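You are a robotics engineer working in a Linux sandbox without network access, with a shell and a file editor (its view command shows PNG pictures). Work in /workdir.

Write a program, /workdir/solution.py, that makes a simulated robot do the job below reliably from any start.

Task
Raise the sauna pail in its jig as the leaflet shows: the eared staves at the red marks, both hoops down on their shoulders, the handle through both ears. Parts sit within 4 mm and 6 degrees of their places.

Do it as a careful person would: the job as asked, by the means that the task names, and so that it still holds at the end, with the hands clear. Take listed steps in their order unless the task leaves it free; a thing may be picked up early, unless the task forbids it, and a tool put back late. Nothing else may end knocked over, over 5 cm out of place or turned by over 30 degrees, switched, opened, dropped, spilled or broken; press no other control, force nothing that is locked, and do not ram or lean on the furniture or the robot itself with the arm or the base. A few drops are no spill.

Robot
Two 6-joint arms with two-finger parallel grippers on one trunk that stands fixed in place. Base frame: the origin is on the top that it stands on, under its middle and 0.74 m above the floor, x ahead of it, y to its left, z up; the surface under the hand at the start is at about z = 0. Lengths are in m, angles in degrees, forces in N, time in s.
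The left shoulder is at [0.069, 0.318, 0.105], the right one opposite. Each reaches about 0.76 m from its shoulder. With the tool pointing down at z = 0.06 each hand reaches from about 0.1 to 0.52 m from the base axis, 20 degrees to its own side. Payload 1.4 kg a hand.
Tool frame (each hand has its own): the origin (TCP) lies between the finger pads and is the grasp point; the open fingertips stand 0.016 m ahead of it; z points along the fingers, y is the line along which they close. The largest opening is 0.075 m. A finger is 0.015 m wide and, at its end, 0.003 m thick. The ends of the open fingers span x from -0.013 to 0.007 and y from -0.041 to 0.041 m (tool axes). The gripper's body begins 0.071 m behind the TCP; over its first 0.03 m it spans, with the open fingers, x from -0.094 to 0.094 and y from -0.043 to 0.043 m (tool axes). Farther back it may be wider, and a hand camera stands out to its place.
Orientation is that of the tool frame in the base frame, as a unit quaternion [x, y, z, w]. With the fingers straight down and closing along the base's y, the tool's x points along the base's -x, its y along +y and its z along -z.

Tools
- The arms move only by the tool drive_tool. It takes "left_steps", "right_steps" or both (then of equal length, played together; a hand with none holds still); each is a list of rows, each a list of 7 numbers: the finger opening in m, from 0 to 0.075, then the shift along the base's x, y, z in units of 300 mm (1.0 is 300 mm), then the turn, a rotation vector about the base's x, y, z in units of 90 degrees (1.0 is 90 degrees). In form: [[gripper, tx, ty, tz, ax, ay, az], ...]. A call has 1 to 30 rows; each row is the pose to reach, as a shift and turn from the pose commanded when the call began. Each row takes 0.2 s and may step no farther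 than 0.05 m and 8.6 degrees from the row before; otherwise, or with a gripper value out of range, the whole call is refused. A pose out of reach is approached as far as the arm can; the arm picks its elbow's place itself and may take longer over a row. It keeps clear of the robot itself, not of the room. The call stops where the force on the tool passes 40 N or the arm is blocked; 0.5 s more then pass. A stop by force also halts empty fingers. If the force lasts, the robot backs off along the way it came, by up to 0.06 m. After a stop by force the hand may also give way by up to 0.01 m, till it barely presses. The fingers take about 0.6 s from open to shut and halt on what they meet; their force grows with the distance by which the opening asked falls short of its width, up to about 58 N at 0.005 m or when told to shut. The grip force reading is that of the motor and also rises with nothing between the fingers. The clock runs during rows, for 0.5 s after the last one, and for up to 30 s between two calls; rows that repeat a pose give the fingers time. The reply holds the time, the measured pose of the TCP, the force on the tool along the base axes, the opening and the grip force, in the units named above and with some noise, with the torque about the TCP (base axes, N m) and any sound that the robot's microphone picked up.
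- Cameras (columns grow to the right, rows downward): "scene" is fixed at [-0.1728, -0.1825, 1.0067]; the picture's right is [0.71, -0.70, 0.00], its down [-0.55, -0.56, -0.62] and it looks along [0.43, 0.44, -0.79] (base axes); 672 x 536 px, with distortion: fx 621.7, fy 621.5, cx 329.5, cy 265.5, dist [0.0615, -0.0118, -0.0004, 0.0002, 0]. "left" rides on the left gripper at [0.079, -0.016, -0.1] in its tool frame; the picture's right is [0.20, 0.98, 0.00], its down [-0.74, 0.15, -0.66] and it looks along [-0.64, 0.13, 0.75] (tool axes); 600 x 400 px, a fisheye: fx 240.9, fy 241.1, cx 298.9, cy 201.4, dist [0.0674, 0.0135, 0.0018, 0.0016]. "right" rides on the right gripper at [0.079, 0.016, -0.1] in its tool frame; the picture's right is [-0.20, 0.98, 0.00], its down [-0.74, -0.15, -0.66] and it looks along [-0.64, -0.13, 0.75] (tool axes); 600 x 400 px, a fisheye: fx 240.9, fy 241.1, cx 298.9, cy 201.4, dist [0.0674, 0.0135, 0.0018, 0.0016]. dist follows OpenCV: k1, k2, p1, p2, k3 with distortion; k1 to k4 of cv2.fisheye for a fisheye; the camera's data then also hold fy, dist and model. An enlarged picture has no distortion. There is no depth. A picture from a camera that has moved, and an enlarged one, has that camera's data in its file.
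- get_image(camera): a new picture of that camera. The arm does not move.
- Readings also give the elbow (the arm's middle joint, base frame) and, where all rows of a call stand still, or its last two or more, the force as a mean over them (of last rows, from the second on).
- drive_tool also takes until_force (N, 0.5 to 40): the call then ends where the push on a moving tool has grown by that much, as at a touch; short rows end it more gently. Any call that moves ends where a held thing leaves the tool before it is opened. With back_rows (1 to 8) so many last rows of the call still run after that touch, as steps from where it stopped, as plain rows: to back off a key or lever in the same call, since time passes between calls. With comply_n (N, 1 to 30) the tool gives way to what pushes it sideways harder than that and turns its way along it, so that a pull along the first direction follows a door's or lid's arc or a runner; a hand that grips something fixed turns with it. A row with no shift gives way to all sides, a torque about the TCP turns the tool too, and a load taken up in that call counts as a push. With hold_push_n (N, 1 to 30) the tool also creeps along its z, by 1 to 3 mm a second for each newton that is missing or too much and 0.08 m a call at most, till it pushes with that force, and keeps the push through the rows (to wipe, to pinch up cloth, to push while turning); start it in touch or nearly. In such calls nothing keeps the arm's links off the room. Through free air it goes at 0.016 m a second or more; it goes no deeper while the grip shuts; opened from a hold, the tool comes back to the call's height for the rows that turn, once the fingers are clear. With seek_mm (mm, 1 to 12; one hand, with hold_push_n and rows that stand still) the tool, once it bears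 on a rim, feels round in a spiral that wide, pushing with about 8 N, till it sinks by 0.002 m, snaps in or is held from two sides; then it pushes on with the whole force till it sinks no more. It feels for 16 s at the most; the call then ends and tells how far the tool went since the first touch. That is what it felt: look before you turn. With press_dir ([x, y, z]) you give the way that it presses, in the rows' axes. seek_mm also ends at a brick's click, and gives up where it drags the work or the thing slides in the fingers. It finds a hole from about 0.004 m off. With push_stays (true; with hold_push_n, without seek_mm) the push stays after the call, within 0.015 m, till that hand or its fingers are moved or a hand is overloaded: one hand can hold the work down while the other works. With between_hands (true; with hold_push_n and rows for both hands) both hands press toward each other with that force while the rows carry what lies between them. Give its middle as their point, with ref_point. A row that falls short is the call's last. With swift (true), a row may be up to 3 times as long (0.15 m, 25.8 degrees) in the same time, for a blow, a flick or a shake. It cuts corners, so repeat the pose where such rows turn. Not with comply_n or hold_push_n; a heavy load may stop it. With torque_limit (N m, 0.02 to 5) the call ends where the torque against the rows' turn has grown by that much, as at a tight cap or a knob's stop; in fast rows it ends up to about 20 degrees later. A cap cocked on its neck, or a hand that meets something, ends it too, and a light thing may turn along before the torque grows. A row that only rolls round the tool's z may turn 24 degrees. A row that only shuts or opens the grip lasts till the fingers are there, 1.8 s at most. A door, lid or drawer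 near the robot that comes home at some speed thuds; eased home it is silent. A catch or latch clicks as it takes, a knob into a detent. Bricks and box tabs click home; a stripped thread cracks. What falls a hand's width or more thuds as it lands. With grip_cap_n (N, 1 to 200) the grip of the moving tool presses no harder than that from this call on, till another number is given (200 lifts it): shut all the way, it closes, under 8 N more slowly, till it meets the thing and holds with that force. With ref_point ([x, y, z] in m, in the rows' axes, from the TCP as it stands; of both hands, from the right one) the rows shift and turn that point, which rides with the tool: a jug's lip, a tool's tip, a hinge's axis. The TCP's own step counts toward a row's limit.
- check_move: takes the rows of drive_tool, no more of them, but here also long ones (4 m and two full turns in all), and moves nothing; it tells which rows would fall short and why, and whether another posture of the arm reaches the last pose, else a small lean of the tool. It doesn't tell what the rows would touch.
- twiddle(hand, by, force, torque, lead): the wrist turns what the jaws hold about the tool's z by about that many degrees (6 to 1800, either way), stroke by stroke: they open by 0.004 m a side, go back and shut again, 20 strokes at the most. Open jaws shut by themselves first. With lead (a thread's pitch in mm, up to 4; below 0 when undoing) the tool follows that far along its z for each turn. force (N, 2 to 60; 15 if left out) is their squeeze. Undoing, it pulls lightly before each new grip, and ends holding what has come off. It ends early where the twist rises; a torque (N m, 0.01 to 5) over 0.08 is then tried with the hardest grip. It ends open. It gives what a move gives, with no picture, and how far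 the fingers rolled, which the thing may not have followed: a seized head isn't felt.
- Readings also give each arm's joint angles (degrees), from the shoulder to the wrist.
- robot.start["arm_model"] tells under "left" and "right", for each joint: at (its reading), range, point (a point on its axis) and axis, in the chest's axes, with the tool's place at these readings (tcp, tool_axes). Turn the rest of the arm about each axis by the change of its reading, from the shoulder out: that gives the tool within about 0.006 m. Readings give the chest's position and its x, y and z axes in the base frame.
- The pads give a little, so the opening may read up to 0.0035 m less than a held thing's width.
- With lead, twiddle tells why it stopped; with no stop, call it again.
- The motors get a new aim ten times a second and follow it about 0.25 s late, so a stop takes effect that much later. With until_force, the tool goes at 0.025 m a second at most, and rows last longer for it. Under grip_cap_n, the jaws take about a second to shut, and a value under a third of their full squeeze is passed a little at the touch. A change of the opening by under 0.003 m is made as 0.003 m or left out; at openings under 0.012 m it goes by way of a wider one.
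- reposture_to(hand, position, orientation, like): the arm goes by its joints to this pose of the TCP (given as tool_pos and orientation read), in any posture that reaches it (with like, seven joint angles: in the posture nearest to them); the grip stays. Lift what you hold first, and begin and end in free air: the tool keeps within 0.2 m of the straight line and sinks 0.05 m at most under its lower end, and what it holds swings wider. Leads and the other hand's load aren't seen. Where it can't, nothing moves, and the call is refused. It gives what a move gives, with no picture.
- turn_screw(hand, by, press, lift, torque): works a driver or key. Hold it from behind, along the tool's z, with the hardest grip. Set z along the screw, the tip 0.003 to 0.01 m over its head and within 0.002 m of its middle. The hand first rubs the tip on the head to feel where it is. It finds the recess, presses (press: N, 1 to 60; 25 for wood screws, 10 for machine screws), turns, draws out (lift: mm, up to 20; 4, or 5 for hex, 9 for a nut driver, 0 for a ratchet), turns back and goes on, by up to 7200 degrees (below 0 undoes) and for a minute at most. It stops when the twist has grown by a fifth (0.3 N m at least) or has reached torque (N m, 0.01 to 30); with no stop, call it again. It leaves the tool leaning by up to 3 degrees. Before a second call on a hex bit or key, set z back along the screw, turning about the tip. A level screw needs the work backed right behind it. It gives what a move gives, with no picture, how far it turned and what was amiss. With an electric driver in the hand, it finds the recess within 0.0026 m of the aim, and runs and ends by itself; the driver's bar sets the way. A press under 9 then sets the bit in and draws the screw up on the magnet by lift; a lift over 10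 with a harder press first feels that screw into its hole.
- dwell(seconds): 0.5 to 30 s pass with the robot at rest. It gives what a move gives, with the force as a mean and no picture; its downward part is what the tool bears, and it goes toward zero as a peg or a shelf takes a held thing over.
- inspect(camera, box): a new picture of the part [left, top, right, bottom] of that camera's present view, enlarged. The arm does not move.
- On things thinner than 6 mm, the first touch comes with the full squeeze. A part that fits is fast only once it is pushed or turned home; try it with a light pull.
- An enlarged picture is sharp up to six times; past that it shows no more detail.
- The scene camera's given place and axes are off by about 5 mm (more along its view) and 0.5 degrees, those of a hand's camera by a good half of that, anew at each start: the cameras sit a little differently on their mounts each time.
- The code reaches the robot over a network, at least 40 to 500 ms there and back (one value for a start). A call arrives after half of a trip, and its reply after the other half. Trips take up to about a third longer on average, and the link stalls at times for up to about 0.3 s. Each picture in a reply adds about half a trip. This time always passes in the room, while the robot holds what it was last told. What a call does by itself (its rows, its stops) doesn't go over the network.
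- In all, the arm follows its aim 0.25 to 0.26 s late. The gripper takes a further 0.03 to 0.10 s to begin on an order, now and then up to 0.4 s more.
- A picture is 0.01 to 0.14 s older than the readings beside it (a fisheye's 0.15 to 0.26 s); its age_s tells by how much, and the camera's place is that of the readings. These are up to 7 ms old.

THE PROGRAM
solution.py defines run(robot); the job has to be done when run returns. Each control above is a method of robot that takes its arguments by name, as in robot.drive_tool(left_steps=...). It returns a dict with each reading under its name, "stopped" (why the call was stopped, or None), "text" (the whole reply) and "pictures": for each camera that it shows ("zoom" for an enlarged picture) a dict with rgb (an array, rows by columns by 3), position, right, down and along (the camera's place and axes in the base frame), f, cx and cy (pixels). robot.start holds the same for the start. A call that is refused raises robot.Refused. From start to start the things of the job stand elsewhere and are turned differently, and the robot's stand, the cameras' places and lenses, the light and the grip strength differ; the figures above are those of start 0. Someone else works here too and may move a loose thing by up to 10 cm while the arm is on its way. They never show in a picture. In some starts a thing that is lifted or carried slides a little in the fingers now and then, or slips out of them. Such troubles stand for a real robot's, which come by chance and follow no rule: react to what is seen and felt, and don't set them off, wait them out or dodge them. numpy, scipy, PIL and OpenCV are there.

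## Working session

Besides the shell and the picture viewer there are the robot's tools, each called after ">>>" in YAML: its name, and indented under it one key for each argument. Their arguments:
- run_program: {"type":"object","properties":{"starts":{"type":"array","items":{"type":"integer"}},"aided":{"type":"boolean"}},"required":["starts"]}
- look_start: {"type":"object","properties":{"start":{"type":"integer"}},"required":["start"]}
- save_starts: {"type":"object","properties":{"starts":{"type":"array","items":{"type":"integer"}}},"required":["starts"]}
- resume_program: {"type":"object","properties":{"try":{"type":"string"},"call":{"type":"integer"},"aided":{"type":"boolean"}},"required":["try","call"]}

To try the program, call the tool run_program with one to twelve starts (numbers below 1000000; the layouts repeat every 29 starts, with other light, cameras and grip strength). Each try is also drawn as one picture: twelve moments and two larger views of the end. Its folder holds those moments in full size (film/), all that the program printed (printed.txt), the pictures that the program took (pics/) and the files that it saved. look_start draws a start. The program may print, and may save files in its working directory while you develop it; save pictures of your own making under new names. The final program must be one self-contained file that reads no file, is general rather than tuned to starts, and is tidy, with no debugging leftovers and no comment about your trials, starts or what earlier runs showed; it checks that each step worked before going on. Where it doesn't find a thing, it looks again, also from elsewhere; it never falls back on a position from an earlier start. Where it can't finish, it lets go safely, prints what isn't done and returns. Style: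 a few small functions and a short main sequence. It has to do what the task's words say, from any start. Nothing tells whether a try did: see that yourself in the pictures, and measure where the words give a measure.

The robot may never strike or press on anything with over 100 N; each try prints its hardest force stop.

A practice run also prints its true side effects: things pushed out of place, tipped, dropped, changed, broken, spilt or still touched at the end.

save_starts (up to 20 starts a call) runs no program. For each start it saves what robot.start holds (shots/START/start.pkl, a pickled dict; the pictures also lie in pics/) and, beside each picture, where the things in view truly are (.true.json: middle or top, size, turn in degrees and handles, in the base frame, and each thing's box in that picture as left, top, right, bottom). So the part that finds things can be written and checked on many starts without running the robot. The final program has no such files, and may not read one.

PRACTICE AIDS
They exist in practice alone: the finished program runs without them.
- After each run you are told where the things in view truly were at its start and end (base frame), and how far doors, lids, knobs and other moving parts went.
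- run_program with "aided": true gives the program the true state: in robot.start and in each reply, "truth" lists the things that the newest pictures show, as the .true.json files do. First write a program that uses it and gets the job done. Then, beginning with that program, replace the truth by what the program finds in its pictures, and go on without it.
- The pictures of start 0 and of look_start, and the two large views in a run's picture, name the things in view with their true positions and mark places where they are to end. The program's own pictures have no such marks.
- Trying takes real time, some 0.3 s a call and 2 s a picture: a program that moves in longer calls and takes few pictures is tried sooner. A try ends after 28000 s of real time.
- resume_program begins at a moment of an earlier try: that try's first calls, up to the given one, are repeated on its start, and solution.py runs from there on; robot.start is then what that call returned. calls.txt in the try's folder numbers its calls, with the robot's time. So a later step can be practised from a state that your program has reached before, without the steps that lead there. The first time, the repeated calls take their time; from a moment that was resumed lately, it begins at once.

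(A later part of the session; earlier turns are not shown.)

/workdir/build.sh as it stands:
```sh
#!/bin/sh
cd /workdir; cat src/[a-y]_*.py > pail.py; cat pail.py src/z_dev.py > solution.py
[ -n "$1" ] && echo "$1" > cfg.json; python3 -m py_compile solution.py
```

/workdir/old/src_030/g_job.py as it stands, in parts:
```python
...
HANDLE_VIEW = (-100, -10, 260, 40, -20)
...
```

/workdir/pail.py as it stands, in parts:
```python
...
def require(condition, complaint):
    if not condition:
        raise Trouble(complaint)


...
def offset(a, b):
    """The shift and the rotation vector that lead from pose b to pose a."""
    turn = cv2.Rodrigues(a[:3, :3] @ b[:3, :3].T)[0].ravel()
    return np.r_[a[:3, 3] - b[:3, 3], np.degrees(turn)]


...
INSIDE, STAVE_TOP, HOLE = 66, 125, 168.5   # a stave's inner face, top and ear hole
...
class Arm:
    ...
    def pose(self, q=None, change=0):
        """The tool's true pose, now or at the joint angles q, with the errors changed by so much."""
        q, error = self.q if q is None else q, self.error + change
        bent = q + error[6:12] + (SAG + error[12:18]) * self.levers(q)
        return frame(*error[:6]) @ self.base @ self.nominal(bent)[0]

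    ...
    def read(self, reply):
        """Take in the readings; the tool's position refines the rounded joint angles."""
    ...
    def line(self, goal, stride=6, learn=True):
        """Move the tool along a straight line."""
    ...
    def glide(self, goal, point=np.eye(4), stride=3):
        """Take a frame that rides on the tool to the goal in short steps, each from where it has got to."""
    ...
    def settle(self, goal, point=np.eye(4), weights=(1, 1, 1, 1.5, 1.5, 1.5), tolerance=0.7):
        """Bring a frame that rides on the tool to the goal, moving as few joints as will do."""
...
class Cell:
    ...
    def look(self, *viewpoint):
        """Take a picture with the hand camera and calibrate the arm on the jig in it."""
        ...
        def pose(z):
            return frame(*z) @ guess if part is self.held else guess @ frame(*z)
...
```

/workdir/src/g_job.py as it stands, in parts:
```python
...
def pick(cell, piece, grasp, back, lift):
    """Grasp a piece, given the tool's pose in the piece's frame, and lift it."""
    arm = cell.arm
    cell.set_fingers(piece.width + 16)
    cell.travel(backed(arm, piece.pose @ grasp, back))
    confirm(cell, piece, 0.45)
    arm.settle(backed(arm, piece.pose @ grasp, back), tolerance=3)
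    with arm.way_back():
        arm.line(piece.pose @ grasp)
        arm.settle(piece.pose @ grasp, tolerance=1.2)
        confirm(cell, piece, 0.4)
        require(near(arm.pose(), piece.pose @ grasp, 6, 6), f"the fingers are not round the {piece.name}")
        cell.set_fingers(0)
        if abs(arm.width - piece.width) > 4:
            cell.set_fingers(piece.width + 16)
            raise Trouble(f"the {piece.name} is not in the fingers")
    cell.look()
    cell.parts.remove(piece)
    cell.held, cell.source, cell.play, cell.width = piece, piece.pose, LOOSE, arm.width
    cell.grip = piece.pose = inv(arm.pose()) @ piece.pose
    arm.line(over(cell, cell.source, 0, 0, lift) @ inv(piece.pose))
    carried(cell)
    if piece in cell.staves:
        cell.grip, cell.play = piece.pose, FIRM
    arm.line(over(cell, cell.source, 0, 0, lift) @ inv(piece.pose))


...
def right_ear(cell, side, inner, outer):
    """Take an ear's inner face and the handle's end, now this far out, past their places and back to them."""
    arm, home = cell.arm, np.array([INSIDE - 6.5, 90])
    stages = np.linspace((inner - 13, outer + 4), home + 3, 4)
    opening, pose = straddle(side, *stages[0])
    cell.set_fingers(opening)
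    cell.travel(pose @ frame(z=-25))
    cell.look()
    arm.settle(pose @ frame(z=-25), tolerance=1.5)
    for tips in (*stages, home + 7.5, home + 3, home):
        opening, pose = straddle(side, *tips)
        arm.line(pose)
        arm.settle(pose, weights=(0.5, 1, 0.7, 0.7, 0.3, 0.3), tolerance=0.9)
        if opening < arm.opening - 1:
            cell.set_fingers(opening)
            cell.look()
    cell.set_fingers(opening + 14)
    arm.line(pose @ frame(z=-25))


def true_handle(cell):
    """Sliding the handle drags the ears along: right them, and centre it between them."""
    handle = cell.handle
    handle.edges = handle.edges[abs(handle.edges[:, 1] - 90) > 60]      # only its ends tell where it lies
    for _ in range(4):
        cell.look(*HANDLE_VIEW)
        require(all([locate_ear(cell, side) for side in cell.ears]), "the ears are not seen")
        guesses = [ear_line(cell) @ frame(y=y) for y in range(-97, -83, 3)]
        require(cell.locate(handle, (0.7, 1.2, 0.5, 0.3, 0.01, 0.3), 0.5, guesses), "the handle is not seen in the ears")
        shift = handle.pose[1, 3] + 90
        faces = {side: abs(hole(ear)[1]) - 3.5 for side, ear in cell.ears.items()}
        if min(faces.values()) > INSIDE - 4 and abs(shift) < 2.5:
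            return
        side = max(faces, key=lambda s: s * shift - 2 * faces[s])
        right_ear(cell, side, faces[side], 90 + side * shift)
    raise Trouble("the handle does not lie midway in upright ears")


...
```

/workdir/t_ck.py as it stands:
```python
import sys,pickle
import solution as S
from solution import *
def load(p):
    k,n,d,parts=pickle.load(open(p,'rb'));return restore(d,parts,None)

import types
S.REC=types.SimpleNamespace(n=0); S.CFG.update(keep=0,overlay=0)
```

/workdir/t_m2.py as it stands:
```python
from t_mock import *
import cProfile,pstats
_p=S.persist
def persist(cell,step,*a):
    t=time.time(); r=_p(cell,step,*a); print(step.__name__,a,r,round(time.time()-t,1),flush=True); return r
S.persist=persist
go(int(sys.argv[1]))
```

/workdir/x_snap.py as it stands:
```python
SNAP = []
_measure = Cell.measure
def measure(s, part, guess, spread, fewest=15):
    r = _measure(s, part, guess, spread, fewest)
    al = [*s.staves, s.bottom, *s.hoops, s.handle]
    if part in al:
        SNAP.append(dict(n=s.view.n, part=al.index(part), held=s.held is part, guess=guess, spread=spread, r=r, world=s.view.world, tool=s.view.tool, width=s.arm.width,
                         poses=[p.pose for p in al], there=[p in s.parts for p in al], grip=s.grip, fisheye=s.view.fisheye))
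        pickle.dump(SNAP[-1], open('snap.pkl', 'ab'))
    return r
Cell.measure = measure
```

```bash
cd /workdir; cat > t_pk2.py <<'E'
from t_ck import *
import glob,collections
R=collections.defaultdict(list)
for d in sorted(glob.glob('runs/036_start*'))+sorted(glob.glob('runs/035_start*')):
    if not os.path.exists(d+'/servo.pkl'): continue
    sv=pickle.load(open(d+'/servo.pkl','rb'))
    ks=[k for k in range(2,20) if os.path.exists(f'{d}/ck{k:02d}.pkl')]
    ns={k:pickle.load(open(f'{d}/ck{k:02d}.pkl','rb'))[1] for k in ks}
    for k in [*range(2,14),15,17]:
        if k+1 not in ns: continue
        c=load(f'{d}/ck{k:02d}.pkl')
        es=[e for e in sv if ns[k]<e['n']<=ns[k+1]]
        for i,e in enumerate(es):
            if e['held']: break
            if i and 2<=len(e['path'])<=10:
                P0=c.arm.pose(e['q0']);P=c.arm.pose(e['q']); G=c.arm.pose(e['path'][-1])
                if G[2,3]<P0[2,3]-9:
                    R[k].append(offset(inv(G)@P,np.eye(4))[:3]); break
for k,v in R.items():
    v=np.array(v); print(k,len(v),'y',np.sort(v[:,1]).round(1),'|x|max',abs(v[:,0]).max().round(1))
E
python3 t_pk2.py
```

```text
2 17 y [-1.5 -1.4 -1.3 -1.1 -1.  -0.8 -0.7 -0.6 -0.5 -0.4 -0.2  0.1  0.2  0.3  0.4  0.6  1.7] |x|max 6.9
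3 17 y [-3.1 -3.1 -3.  -2.5 -2.4 -2.3 -2.3 -2.3 -2.1 -1.9 -1.8 -1.6 -1.5 -1.4 -1.2 -0.2  0.1] |x|max 2.0
4 17 y [0.3 0.4 0.5 1.  1.  1.1 1.2 1.2 1.5 1.6 1.7 2.1 2.2 2.2 2.5 2.7 3.1] |x|max 2.4
5 17 y [-2.6 -2.  -2.  -1.6 -1.5 -1.5 -1.2 -1.1 -1.  -0.9 -0.8 -0.7 -0.5 -0.5  0.3  0.3  0.6] |x|max 3.6
6 17 y [0.2 1.  1.1 1.3 1.4 1.4 1.5 1.6 1.6 1.7 1.9 1.9 2.  2.1 2.2 2.2 3.7] |x|max 1.4
7 17 y [-2.9 -2.2 -1.8 -1.4 -1.3 -1.2 -1.  -1.  -1.  -0.9 -0.8 -0.7 -0.7 -0.4 -0.1 -0.1 -0.1] |x|max 2.1
8 17 y [-1.1 -1.1 -1.  -0.8 -0.5 -0.4 -0.2 -0.2  0.3  0.3  0.4  0.5  0.6  0.7  0.7  1.   2.4] |x|max 2.6
9 17 y [-2.4 -1.1 -1.  -0.9 -0.9 -0.4 -0.3 -0.2 -0.2 -0.1 -0.1  0.   0.1  0.5  0.6  0.7  1.8] |x|max 2.5
10 17 y [-1.1 -1.1 -1.  -0.9 -0.7 -0.6 -0.3 -0.3 -0.3 -0.2 -0.2  0.   0.1  0.1  0.1  0.2  1.4] |x|max 2.1
11 17 y [-0.9 -0.5 -0.2 -0.2 -0.2 -0.2 -0.  -0.   0.   0.1  0.1  0.2  0.2  0.2  0.3  1.2  2.4] |x|max 1.3
12 17 y [-1.8 -0.9 -0.8 -0.7 -0.6 -0.4 -0.4 -0.4 -0.3 -0.3 -0.2  0.2  0.4  0.6  1.1  1.2  1.4] |x|max 1.4
13 17 y [-1.9 -0.8 -0.7 -0.7 -0.5 -0.3 -0.3 -0.2 -0.1 -0.1  0.   0.   0.1  0.2  0.8  0.9  0.9] |x|max 2.3
15 17 y [-9.3 -7.4 -7.  -6.7 -5.7 -5.6 -5.6 -4.8 -4.1 -3.8 -2.9 -1.5 -1.1 -0.4 -0.1  4.4  5.8] |x|max 11.6
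17 17 y [-1.7 -1.2 -1.   0.4  1.4  1.4  1.5  1.7  2.2  3.2  3.5  3.6  3.7  4.   4.1  4.2  5.6] |x|max 4.9
```

```bash
cd /workdir; python3 - <<'E'
p='src/g_job.py'; s=open(p).read()
s=s.replace("""        arm.line(piece.pose @ grasp)
        arm.settle(piece.pose @ grasp, tolerance=1.2)""","""        arm.glide(piece.pose @ grasp, stride=5)
        arm.settle(piece.pose @ grasp, tolerance=1.2)""")
s=s.replace("""    for _ in range(4):
        cell.look(*HANDLE_VIEW)
        require(all(""","""    for allowed in (1.2, 1.6, 2, 2.3, 2.5):
        cell.look(*HANDLE_VIEW)
        require(all(""")
s=s.replace("if min(faces.values()) > INSIDE - 4 and abs(shift) < 2.5:","if min(faces.values()) > INSIDE - 1.6 * allowed and abs(shift) < allowed:")
s=s.replace("np.array([INSIDE - 6.5, 90])","np.array([INSIDE - 6.5, 89.5])")
open(p,'w').write(s)
E
diff old/src_036/g_job.py src/g_job.py; ./build.sh '{"keep":0,"extra":"/workdir/x_snap.py"}'; cp -r src old/src_037; python3 t_m2.py 5 2>&1 | tail -3
```

```text
23c23
<         arm.line(piece.pose @ grasp)
---
>         arm.glide(piece.pose @ grasp, stride=5)
281c281
<     arm, home = cell.arm, np.array([INSIDE - 6.5, 90])
---
>     arm, home = cell.arm, np.array([INSIDE - 6.5, 89.5])
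303c303
<     for _ in range(4):
---
>     for allowed in (1.2, 1.6, 2, 2.3, 2.5):
310c310
<         if min(faces.values()) > INSIDE - 4 and abs(shift) < 2.5:
---
>         if min(faces.values()) > INSIDE - 1.6 * allowed and abs(shift) < allowed:
FAILED 5 its centring
put_back () True 0.0
start 5 calls 1116 rows 4821 time 61
```

View /workdir/runs/036_start38/film.png

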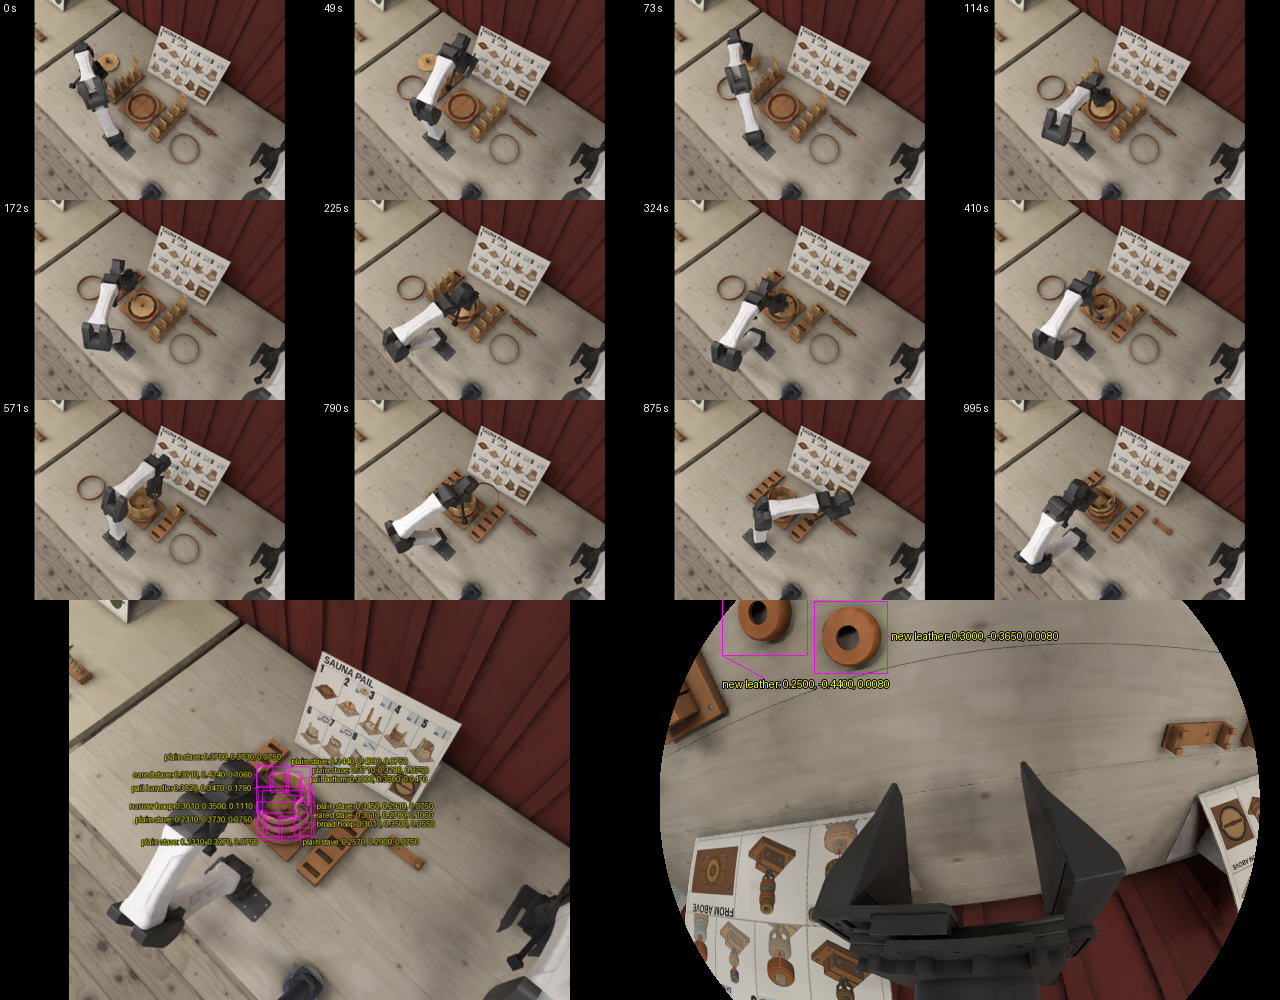

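>>> run_program:
  starts: [54,55,56,57,58,59,60,61,62,63,64,65]

```text
start 54: the program ran to its end; ended at 1052 s after 699 calls; force stops 0; side effects: none; picture: runs/037_start54/film.png
truly, at the start (base frame, m): pail bottom middle [0.473, 0.663, 0.025], turned -87.0 degrees; plain stave middle [0.226, 0.52, 0.069], turned -90.0 degrees; plain stave middle [0.278, 0.52, 0.069], turned -90.0 degrees; plain stave middle [0.33, 0.52, 0.069], turned -90.0 degrees; plain stave middle [0.382, 0.52, 0.069], turned -90.0 degrees; eared stave middle [0.434, 0.519, 0.1], turned -90.0 degrees; plain stave middle [0.226, 0.18, 0.069], turned -90.0 degrees; plain stave middle [0.278, 0.18, 0.069], turned -90.0 degrees; plain stave middle [0.33, 0.18, 0.069], turned -90.0 degrees; plain stave middle [0.382, 0.18, 0.069], turned -90.0 degrees; eared stave middle [0.434, 0.18, 0.1], turned -90.0 degrees; broad hoop middle [0.259, 0.67, 0.011], turned -94.0 degrees; narrow hoop middle [0.325, -0.022, 0.007], turned -85.0 degrees; pail handle middle [0.44, 0.025, 0.027], turned -90.0 degrees; new leather middle [0.3, -0.365, 0.008], turned -90.0 degrees; new leather middle [0.25, -0.44, 0.008], turned -90.0 degrees
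truly, at the end (base frame, m): pail bottom middle [0.3, 0.35, 0.047], turned -126.0 degrees; plain stave middle [0.257, 0.41, 0.075], turned -144.0 degrees; plain stave middle [0.344, 0.409, 0.075], turned 144.0 degrees; plain stave middle [0.23, 0.373, 0.075], turned -109.0 degrees; plain stave middle [0.37, 0.372, 0.075], turned 108.0 degrees; eared stave middle [0.301, 0.424, 0.106], turned -180.0 degrees; plain stave middle [0.231, 0.327, 0.075], turned -72.0 degrees; plain stave middle [0.257, 0.29, 0.075], turned -36.0 degrees; plain stave middle [0.344, 0.291, 0.075], turned 36.0 degrees; plain stave middle [0.37, 0.327, 0.075], turned 72.0 degrees; eared stave middle [0.301, 0.276, 0.106], turned 1.0 degrees; broad hoop middle [0.3, 0.35, 0.055], turned -97.0 degrees; narrow hoop middle [0.3, 0.35, 0.111], turned -60.0 degrees; pail handle middle [0.301, 0.349, 0.179], turned -90.0 degrees; new leather middle [0.3, -0.365, 0.008], turned -90.0 degrees; new leather middle [0.25, -0.44, 0.008], turned -90.0 degrees
Trouble: the bottom is not where it was
== end: call 699, 2178s cpu 152 0:0 1:1 2:16 3:61 4:98 5:136 6:170 7:203 8:236 9:275 10:306 11:339 12:371 13:403 14:483 15:485 16:557 17:559 18:667

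start 55: the program ran to its end; ended at 1013 s after 709 calls; force stops 0; side effects: none; picture: runs/037_start55/film.png
truly, at the start (base frame, m): pail bottom middle [0.517, 0.652, 0.025], turned -96.0 degrees; plain stave middle [0.226, 0.52, 0.069], turned -90.0 degrees; plain stave middle [0.278, 0.52, 0.069], turned -90.0 degrees; plain stave middle [0.33, 0.52, 0.069], turned -90.0 degrees; plain stave middle [0.382, 0.52, 0.069], turned -90.0 degrees; eared stave middle [0.434, 0.52, 0.1], turned -90.0 degrees; plain stave middle [0.226, 0.18, 0.069], turned -90.0 degrees; plain stave middle [0.278, 0.18, 0.069], turned -90.0 degrees; plain stave middle [0.33, 0.18, 0.069], turned -90.0 degrees; plain stave middle [0.382, 0.18, 0.069], turned -90.0 degrees; eared stave middle [0.434, 0.18, 0.1], turned -90.0 degrees; broad hoop middle [0.267, 0.679, 0.011], turned -79.0 degrees; narrow hoop middle [0.181, 0.014, 0.007], turned -99.0 degrees; pail handle middle [0.44, 0.025, 0.027], turned -90.0 degrees; new leather middle [0.3, -0.365, 0.008], turned -90.0 degrees; new leather middle [0.25, -0.44, 0.008], turned -90.0 degrees
truly, at the end (base frame, m): pail bottom middle [0.3, 0.35, 0.047], turned -54.0 degrees; plain stave middle [0.258, 0.41, 0.075], turned -144.0 degrees; plain stave middle [0.344, 0.409, 0.075], turned 144.0 degrees; plain stave middle [0.23, 0.373, 0.075], turned -108.0 degrees; plain stave middle [0.37, 0.372, 0.075], turned 108.0 degrees; eared stave middle [0.301, 0.424, 0.106], turned 179.0 degrees; plain stave middle [0.231, 0.327, 0.075], turned -72.0 degrees; plain stave middle [0.257, 0.29, 0.075], turned -36.0 degrees; plain stave middle [0.343, 0.29, 0.075], turned 36.0 degrees; plain stave middle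 [0.37, 0.327, 0.075], turned 72.0 degrees; eared stave middle [0.3, 0.276, 0.106], turned 0.0 degrees; broad hoop middle [0.3, 0.35, 0.055], turned -81.0 degrees; narrow hoop middle [0.3, 0.35, 0.111], turned -13.0 degrees; pail handle middle [0.301, 0.349, 0.179], turned -91.0 degrees; new leather middle [0.3, -0.365, 0.008], turned -90.0 degrees; new leather middle [0.25, -0.44, 0.008], turned -90.0 degrees
Trouble: the bottom is not where it was
   SLID at call 597 handle [-2.4   0.95  2.7  -0.02 -1.74  0.19]
== end: call 709, 2254s cpu 156 0:0 1:1 2:16 3:60 4:100 5:137 6:170 7:205 8:238 9:272 10:307 11:340 12:375 13:410 14:498 15:500 16:572 17:574 18:680

start 56: the program ran to its end; ended at 1118 s after 725 calls; force stops 0; side effects: none; picture: runs/037_start56/film.png
truly, at the start (base frame, m): pail bottom middle [0.495, 0.682, 0.025], turned -109.0 degrees; plain stave middle [0.226, 0.52, 0.069], turned -90.0 degrees; plain stave middle [0.278, 0.52, 0.069], turned -90.0 degrees; plain stave middle [0.33, 0.52, 0.069], turned -90.0 degrees; plain stave middle [0.382, 0.52, 0.069], turned -90.0 degrees; eared stave middle [0.434, 0.52, 0.1], turned -90.0 degrees; plain stave middle [0.226, 0.18, 0.069], turned -90.0 degrees; plain stave middle [0.278, 0.18, 0.069], turned -90.0 degrees; plain stave middle [0.33, 0.18, 0.069], turned -90.0 degrees; plain stave middle [0.382, 0.18, 0.069], turned -90.0 degrees; eared stave middle [0.434, 0.18, 0.1], turned -90.0 degrees; broad hoop middle [0.199, 0.696, 0.011], turned -84.0 degrees; narrow hoop middle [0.315, 0.02, 0.007], turned -94.0 degrees; pail handle middle [0.44, 0.025, 0.027], turned -90.0 degrees; new leather middle [0.3, -0.365, 0.008], turned -90.0 degrees; new leather middle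 [0.25, -0.44, 0.008], turned -90.0 degrees
truly, at the end (base frame, m): pail bottom middle [0.3, 0.35, 0.047], turned -162.0 degrees; plain stave middle [0.257, 0.409, 0.075], turned -144.0 degrees; plain stave middle [0.343, 0.409, 0.075], turned 144.0 degrees; plain stave middle [0.23, 0.372, 0.075], turned -109.0 degrees; plain stave middle [0.37, 0.372, 0.075], turned 108.0 degrees; eared stave middle [0.3, 0.424, 0.106], turned 180.0 degrees; plain stave middle [0.23, 0.327, 0.075], turned -72.0 degrees; plain stave middle [0.256, 0.29, 0.075], turned -36.0 degrees; plain stave middle [0.343, 0.29, 0.075], turned 36.0 degrees; plain stave middle [0.37, 0.327, 0.075], turned 72.0 degrees; eared stave middle [0.3, 0.276, 0.106], turned 0.0 degrees; broad hoop middle [0.3, 0.35, 0.055], turned -117.0 degrees; narrow hoop middle [0.3, 0.35, 0.111], turned -69.0 degrees; pail handle middle [0.3, 0.35, 0.179], turned -90.0 degrees; new leather middle [0.3, -0.365, 0.008], turned -90.0 degrees; new leather middle [0.25, -0.44, 0.008], turned -90.0 degrees
Trouble: no free way was found
   SLID at call 208 plain stave [-1.17  0.24  2.12  0.05  1.5   0.12]
   SLID at call 212 plain stave [ 1.71  0.15 -1.68 -0.08 -1.76 -0.07]
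== end: call 725, 2366s cpu 170 0:0 1:1 2:16 3:58 4:105 5:148 6:185 7:219 8:257 9:293 10:327 11:364 12:396 13:434 14:522 15:524 16:595 17:597 18:698

start 57: the program ran to its end; ended at 1045 s after 749 calls; force stops 0; side effects: none; picture: runs/037_start57/film.png
truly, at the start (base frame, m): pail bottom middle [0.579, 0.588, 0.025], turned -75.0 degrees; plain stave middle [0.226, 0.52, 0.069], turned -90.0 degrees; plain stave middle [0.278, 0.52, 0.069], turned -90.0 degrees; plain stave middle [0.33, 0.52, 0.069], turned -90.0 degrees; plain stave middle [0.382, 0.52, 0.069], turned -90.0 degrees; eared stave middle [0.434, 0.52, 0.1], turned -90.0 degrees; plain stave middle [0.226, 0.18, 0.069], turned -90.0 degrees; plain stave middle [0.278, 0.18, 0.069], turned -90.0 degrees; plain stave middle [0.33, 0.18, 0.069], turned -90.0 degrees; plain stave middle [0.382, 0.18, 0.069], turned -90.0 degrees; eared stave middle [0.434, 0.18, 0.1], turned -90.0 degrees; broad hoop middle [0.168, 0.659, 0.011], turned -94.0 degrees; narrow hoop middle [0.307, -0.014, 0.007], turned -79.0 degrees; pail handle middle [0.44, 0.025, 0.027], turned -90.0 degrees; new leather middle [0.3, -0.365, 0.008], turned -90.0 degrees; new leather middle [0.25, -0.44, 0.008], turned -90.0 degrees
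truly, at the end (base frame, m): pail bottom middle [0.3, 0.35, 0.047], turned -162.0 degrees; plain stave middle [0.257, 0.409, 0.075], turned -144.0 degrees; plain stave middle [0.343, 0.409, 0.075], turned 145.0 degrees; plain stave middle [0.23, 0.372, 0.075], turned -108.0 degrees; plain stave middle [0.37, 0.373, 0.075], turned 108.0 degrees; eared stave middle [0.3, 0.424, 0.106], turned -180.0 degrees; plain stave middle [0.231, 0.327, 0.075], turned -72.0 degrees; plain stave middle [0.257, 0.29, 0.075], turned -36.0 degrees; plain stave middle [0.343, 0.29, 0.075], turned 36.0 degrees; plain stave middle [0.37, 0.327, 0.075], turned 72.0 degrees; eared stave middle [0.3, 0.276, 0.106], turned 0.0 degrees; broad hoop middle [0.3, 0.35, 0.055], turned -144.0 degrees; narrow hoop middle [0.3, 0.35, 0.111], turned -53.0 degrees; pail handle middle [0.3, 0.349, 0.179], turned -90.0 degrees; new leather middle [0.3, -0.365, 0.008], turned -90.0 degrees; new leather middle [0.25, -0.44, 0.008], turned -90.0 degrees
   SLID at call 75 eared stave [ 8.6  -0.78  3.24 -0.72 -4.91 -1.39]
   SLID at call 111 eared stave [ 0.28 -1.99  1.81  1.57  1.28  0.41]
   SLID at call 378 plain stave [ 0.54  0.21  3.89 -0.15  0.11 -1.29]
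   SLID at call 599 narrow hoop [ 0.54 -1.23  3.08  0.1   1.05  0.1 ]
== end: call 749, 2266s cpu 157 0:0 1:1 2:16 3:57 4:95 5:187 6:221 7:256 8:291 9:326 10:365 11:399 12:430 13:467 14:548 15:550 16:621 17:623 18:724

start 58: the program ran to its end; ended at 1059 s after 738 calls; force stops 0; side effects: none; picture: runs/037_start58/film.png
truly, at the start (base frame, m): pail bottom middle [0.415, 0.648, 0.025], turned -98.0 degrees; plain stave middle [0.226, 0.52, 0.069], turned -90.0 degrees; plain stave middle [0.278, 0.52, 0.069], turned -90.0 degrees; plain stave middle [0.33, 0.52, 0.069], turned -90.0 degrees; plain stave middle [0.382, 0.52, 0.069], turned -90.0 degrees; eared stave middle [0.434, 0.52, 0.1], turned -90.0 degrees; plain stave middle [0.226, 0.18, 0.069], turned -90.0 degrees; plain stave middle [0.278, 0.18, 0.069], turned -90.0 degrees; plain stave middle [0.33, 0.18, 0.069], turned -90.0 degrees; plain stave middle [0.382, 0.18, 0.069], turned -90.0 degrees; eared stave middle [0.434, 0.18, 0.1], turned -90.0 degrees; broad hoop middle [0.197, 0.678, 0.011], turned -104.0 degrees; narrow hoop middle [0.317, -0.017, 0.007], turned -92.0 degrees; pail handle middle [0.44, 0.025, 0.027], turned -90.0 degrees; new leather middle [0.3, -0.365, 0.008], turned -90.0 degrees; new leather middle [0.25, -0.44, 0.008], turned -90.0 degrees
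truly, at the end (base frame, m): pail bottom middle [0.3, 0.35, 0.047], turned -90.0 degrees; plain stave middle [0.257, 0.409, 0.075], turned -144.0 degrees; plain stave middle [0.343, 0.409, 0.075], turned 145.0 degrees; plain stave middle [0.23, 0.372, 0.075], turned -108.0 degrees; plain stave middle [0.37, 0.373, 0.075], turned 109.0 degrees; eared stave middle [0.3, 0.424, 0.106], turned -180.0 degrees; plain stave middle [0.23, 0.326, 0.075], turned -71.0 degrees; plain stave middle [0.257, 0.29, 0.075], turned -36.0 degrees; plain stave middle [0.344, 0.291, 0.075], turned 36.0 degrees; plain stave middle [0.371, 0.328, 0.075], turned 72.0 degrees; eared stave middle [0.302, 0.276, 0.106], turned 1.0 degrees; broad hoop middle [0.3, 0.35, 0.055], turned -78.0 degrees; narrow hoop middle [0.3, 0.35, 0.111], turned -21.0 degrees; pail handle middle [0.301, 0.35, 0.179], turned -89.0 degrees; new leather middle [0.3, -0.365, 0.008], turned -90.0 degrees; new leather middle [0.25, -0.44, 0.008], turned -90.0 degrees
   SLID at call 297 plain stave [-0.38 -0.06  8.67 -0.   -0.76  0.13]
   SLID at call 499 broad hoop [-1.1  -0.91  1.9  -0.53  1.    0.43]
== end: call 738, 2345s cpu 156 0:0 1:1 2:16 3:56 4:92 5:132 6:163 7:198 8:235 9:273 10:311 11:350 12:384 13:421 14:506 15:508 16:579 17:581 18:683

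start 59: the program ran to its end; ended at 1245 s after 753 calls; force stops 0; side effects: none; picture: runs/037_start59/film.png
truly, at the start (base frame, m): pail bottom middle [0.487, 0.709, 0.025], turned -116.0 degrees; plain stave middle [0.226, 0.52, 0.069], turned -90.0 degrees; plain stave middle [0.278, 0.52, 0.069], turned -90.0 degrees; plain stave middle [0.33, 0.52, 0.069], turned -90.0 degrees; plain stave middle [0.382, 0.52, 0.069], turned -90.0 degrees; eared stave middle [0.434, 0.52, 0.1], turned -90.0 degrees; plain stave middle [0.226, 0.18, 0.069], turned -90.0 degrees; plain stave middle [0.278, 0.18, 0.069], turned -90.0 degrees; plain stave middle [0.33, 0.18, 0.069], turned -90.0 degrees; plain stave middle [0.382, 0.18, 0.069], turned -90.0 degrees; eared stave middle [0.434, 0.18, 0.1], turned -90.0 degrees; broad hoop middle [0.282, 0.678, 0.011], turned -95.0 degrees; narrow hoop middle [0.246, -0.019, 0.007], turned -54.0 degrees; pail handle middle [0.44, 0.025, 0.027], turned -90.0 degrees; new leather middle [0.3, -0.365, 0.008], turned -90.0 degrees; new leather middle [0.25, -0.44, 0.008], turned -90.0 degrees
truly, at the end (base frame, m): pail bottom middle [0.3, 0.35, 0.047], turned 162.0 degrees; plain stave middle [0.258, 0.41, 0.075], turned -144.0 degrees; plain stave middle [0.344, 0.409, 0.075], turned 144.0 degrees; plain stave middle [0.23, 0.373, 0.075], turned -108.0 degrees; plain stave middle [0.37, 0.372, 0.075], turned 108.0 degrees; eared stave middle [0.301, 0.424, 0.106], turned 180.0 degrees; plain stave middle [0.231, 0.326, 0.075], turned -71.0 degrees; plain stave middle [0.258, 0.29, 0.075], turned -35.0 degrees; plain stave middle [0.344, 0.291, 0.075], turned 36.0 degrees; plain stave middle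 [0.37, 0.327, 0.075], turned 72.0 degrees; eared stave middle [0.301, 0.275, 0.106], turned 1.0 degrees; broad hoop middle [0.3, 0.35, 0.055], turned -39.0 degrees; narrow hoop middle [0.3, 0.35, 0.111], turned -14.0 degrees; pail handle middle [0.301, 0.35, 0.179], turned -90.0 degrees; new leather middle [0.3, -0.365, 0.008], turned -90.0 degrees; new leather middle [0.25, -0.44, 0.008], turned -90.0 degrees
   SLID at call 597 handle [-3.35  1.26  3.07 -0.03 -0.97  0.33]
== end: call 753, 2505s cpu 156 0:0 1:1 2:16 3:59 4:96 5:138 6:174 7:210 8:243 9:277 10:315 11:348 12:380 13:412 14:501 15:503 16:576 17:578 18:685

start 60: the program ran to its end; ended at 1059 s after 741 calls; force stops 0; side effects: none; picture: runs/037_start60/film.png
truly, at the start (base frame, m): pail bottom middle [0.479, 0.657, 0.025], turned -120.0 degrees; plain stave middle [0.226, 0.52, 0.069], turned -90.0 degrees; plain stave middle [0.278, 0.52, 0.069], turned -90.0 degrees; plain stave middle [0.33, 0.52, 0.069], turned -90.0 degrees; plain stave middle [0.382, 0.52, 0.069], turned -90.0 degrees; eared stave middle [0.434, 0.52, 0.1], turned -90.0 degrees; plain stave middle [0.226, 0.18, 0.069], turned -90.0 degrees; plain stave middle [0.278, 0.18, 0.069], turned -90.0 degrees; plain stave middle [0.33, 0.18, 0.069], turned -90.0 degrees; plain stave middle [0.382, 0.18, 0.069], turned -90.0 degrees; eared stave middle [0.434, 0.18, 0.1], turned -90.0 degrees; broad hoop middle [0.27, 0.708, 0.011], turned -96.0 degrees; narrow hoop middle [0.183, 0.006, 0.007], turned -83.0 degrees; pail handle middle [0.44, 0.025, 0.027], turned -90.0 degrees; new leather middle [0.3, -0.365, 0.008], turned -90.0 degrees; new leather middle [0.25, -0.44, 0.008], turned -90.0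 degrees
truly, at the end (base frame, m): pail bottom middle [0.3, 0.35, 0.047], turned -162.0 degrees; plain stave middle [0.257, 0.409, 0.075], turned -144.0 degrees; plain stave middle [0.343, 0.409, 0.075], turned 144.0 degrees; plain stave middle [0.23, 0.372, 0.075], turned -108.0 degrees; plain stave middle [0.37, 0.372, 0.075], turned 108.0 degrees; eared stave middle [0.301, 0.424, 0.106], turned -180.0 degrees; plain stave middle [0.23, 0.326, 0.075], turned -71.0 degrees; plain stave middle [0.257, 0.29, 0.075], turned -35.0 degrees; plain stave middle [0.344, 0.291, 0.075], turned 36.0 degrees; plain stave middle [0.37, 0.327, 0.075], turned 72.0 degrees; eared stave middle [0.301, 0.276, 0.106], turned 0.0 degrees; broad hoop middle [0.3, 0.35, 0.055], turned -100.0 degrees; narrow hoop middle [0.301, 0.35, 0.111], turned 16.0 degrees; pail handle middle [0.3, 0.35, 0.179], turned -90.0 degrees; new leather middle [0.3, -0.365, 0.008], turned -90.0 degrees; new leather middle [0.25, -0.44, 0.008], turned -90.0 degrees
== end: call 741, 2239s cpu 142 0:0 1:1 2:16 3:59 4:96 5:137 6:170 7:208 8:241 9:275 10:314 11:352 12:388 13:429 14:518 15:520 16:590 17:592 18:706

start 61: the program ran to its end; ended at 1272 s after 943 calls; force stops 0; side effects: none; picture: runs/037_start61/film.png
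truly, at the start (base frame, m): pail bottom middle [0.434, 0.699, 0.025], turned -89.0 degrees; plain stave middle [0.226, 0.52, 0.069], turned -90.0 degrees; plain stave middle [0.278, 0.52, 0.069], turned -90.0 degrees; plain stave middle [0.33, 0.52, 0.069], turned -90.0 degrees; plain stave middle [0.382, 0.52, 0.069], turned -90.0 degrees; eared stave middle [0.436, 0.519, 0.1], turned -90.0 degrees; plain stave middle [0.226, 0.18, 0.069], turned -90.0 degrees; plain stave middle [0.278, 0.18, 0.069], turned -90.0 degrees; plain stave middle [0.33, 0.18, 0.069], turned -90.0 degrees; plain stave middle [0.382, 0.18, 0.069], turned -90.0 degrees; eared stave middle [0.434, 0.18, 0.1], turned -90.0 degrees; broad hoop middle [0.244, 0.681, 0.011], turned -89.0 degrees; narrow hoop middle [0.207, 0.002, 0.007], turned -117.0 degrees; pail handle middle [0.44, 0.025, 0.027], turned -90.0 degrees; new leather middle [0.3, -0.365, 0.008], turned -90.0 degrees; new leather middle [0.25, -0.44, 0.008], turned -90.0 degrees
truly, at the end (base frame, m): pail bottom middle [0.301, 0.35, 0.047], turned -162.0 degrees; plain stave middle [0.258, 0.41, 0.075], turned -144.0 degrees; plain stave middle [0.344, 0.409, 0.075], turned 144.0 degrees; plain stave middle [0.23, 0.373, 0.075], turned -108.0 degrees; plain stave middle [0.37, 0.373, 0.075], turned 108.0 degrees; eared stave middle [0.301, 0.424, 0.106], turned 180.0 degrees; plain stave middle [0.231, 0.326, 0.075], turned -71.0 degrees; plain stave middle [0.258, 0.29, 0.075], turned -36.0 degrees; plain stave middle [0.344, 0.291, 0.075], turned 36.0 degrees; plain stave middle [0.371, 0.328, 0.075], turned 72.0 degrees; eared stave middle [0.302, 0.276, 0.106], turned 1.0 degrees; broad hoop middle [0.3, 0.35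, 0.055], turned -50.0 degrees; narrow hoop middle [0.301, 0.35, 0.111], turned -16.0 degrees; pail handle middle [0.302, 0.351, 0.179], turned -90.0 degrees; new leather middle [0.3, -0.365, 0.008], turned -90.0 degrees; new leather middle [0.25, -0.44, 0.008], turned -90.0 degrees
   TROUBLE at call 27: the way is blocked
Trouble: the way is blocked
   SLID at call 103 eared stave [ 6.   -0.09  1.29  0.34  2.69 -0.35]
   TROUBLE at call 107: the way is blocked
Trouble: the way is blocked
   SLID at call 134 eared stave [ 9.84 -0.13  8.2   0.29  1.5  -0.1 ]
   SLID at call 168 eared stave [ 6.26 -0.05  8.04  0.2   0.5  -0.04]
Trouble: the eared stave does not go down
   SLID at call 272 eared stave [-1.14 -0.01 -0.9  -0.34  8.16  0.28]
   TROUBLE at call 301: the fingers are not round the eared stave
Trouble: the fingers are not round the eared stave
== end: call 943, 2751s cpu 177 0:0 1:1 2:16 3:72 4:288 5:348 6:384 7:419 8:458 9:497 10:536 11:569 12:600 13:635 14:724 15:726 16:798 17:800 18:911

start 62: the program ran to its end; ended at 1054 s after 700 calls; force stops 0; side effects: none; picture: runs/037_start62/film.png
truly, at the start (base frame, m): pail bottom middle [0.512, 0.678, 0.025], turned -106.0 degrees; plain stave middle [0.226, 0.52, 0.069], turned -90.0 degrees; plain stave middle [0.278, 0.52, 0.069], turned -90.0 degrees; plain stave middle [0.33, 0.52, 0.069], turned -90.0 degrees; plain stave middle [0.382, 0.52, 0.069], turned -90.0 degrees; eared stave middle [0.434, 0.52, 0.1], turned -90.0 degrees; plain stave middle [0.226, 0.18, 0.069], turned -90.0 degrees; plain stave middle [0.278, 0.18, 0.069], turned -90.0 degrees; plain stave middle [0.33, 0.18, 0.069], turned -90.0 degrees; plain stave middle [0.382, 0.18, 0.069], turned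 -90.0 degrees; eared stave middle [0.434, 0.18, 0.1], turned -90.0 degrees; broad hoop middle [0.201, 0.689, 0.011], turned -74.0 degrees; narrow hoop middle [0.227, 0.032, 0.007], turned -96.0 degrees; pail handle middle [0.44, 0.025, 0.027], turned -90.0 degrees; new leather middle [0.3, -0.365, 0.008], turned -90.0 degrees; new leather middle [0.25, -0.44, 0.008], turned -90.0 degrees
truly, at the end (base frame, m): pail bottom middle [0.3, 0.35, 0.047], turned -126.0 degrees; plain stave middle [0.257, 0.41, 0.075], turned -145.0 degrees; plain stave middle [0.344, 0.409, 0.075], turned 144.0 degrees; plain stave middle [0.23, 0.373, 0.075], turned -109.0 degrees; plain stave middle [0.37, 0.372, 0.075], turned 108.0 degrees; eared stave middle [0.301, 0.424, 0.106], turned 180.0 degrees; plain stave middle [0.23, 0.327, 0.075], turned -73.0 degrees; plain stave middle [0.256, 0.291, 0.075], turned -36.0 degrees; plain stave middle [0.344, 0.291, 0.075], turned 36.0 degrees; plain stave middle [0.37, 0.327, 0.075], turned 72.0 degrees; eared stave middle [0.299, 0.276, 0.106], turned 0.0 degrees; broad hoop middle [0.3, 0.35, 0.055], turned -110.0 degrees; narrow hoop middle [0.3, 0.35, 0.111], turned 94.0 degrees; pail handle middle [0.3, 0.349, 0.179], turned -91.0 degrees; new leather middle [0.3, -0.365, 0.008], turned -90.0 degrees; new leather middle [0.25, -0.44, 0.008], turned -90.0 degrees
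   SLID at call 37 bottom [ 5.31 -0.96  7.8   2.76 -4.18  1.91]
   SLID at call 508 narrow hoop [ 0.97  0.08  0.23 -0.05 -1.94  0.22]
== end: call 700, 2337s cpu 161 0:0 1:1 2:16 3:53 4:93 5:132 6:169 7:204 8:237 9:274 10:309 11:340 12:372 13:405 14:486 15:488 16:556 17:558 18:669

start 63: the simulator could not run this start; take another

start 64: the simulator could not run this start; take another

start 65: the simulator could not run this start; take another
```

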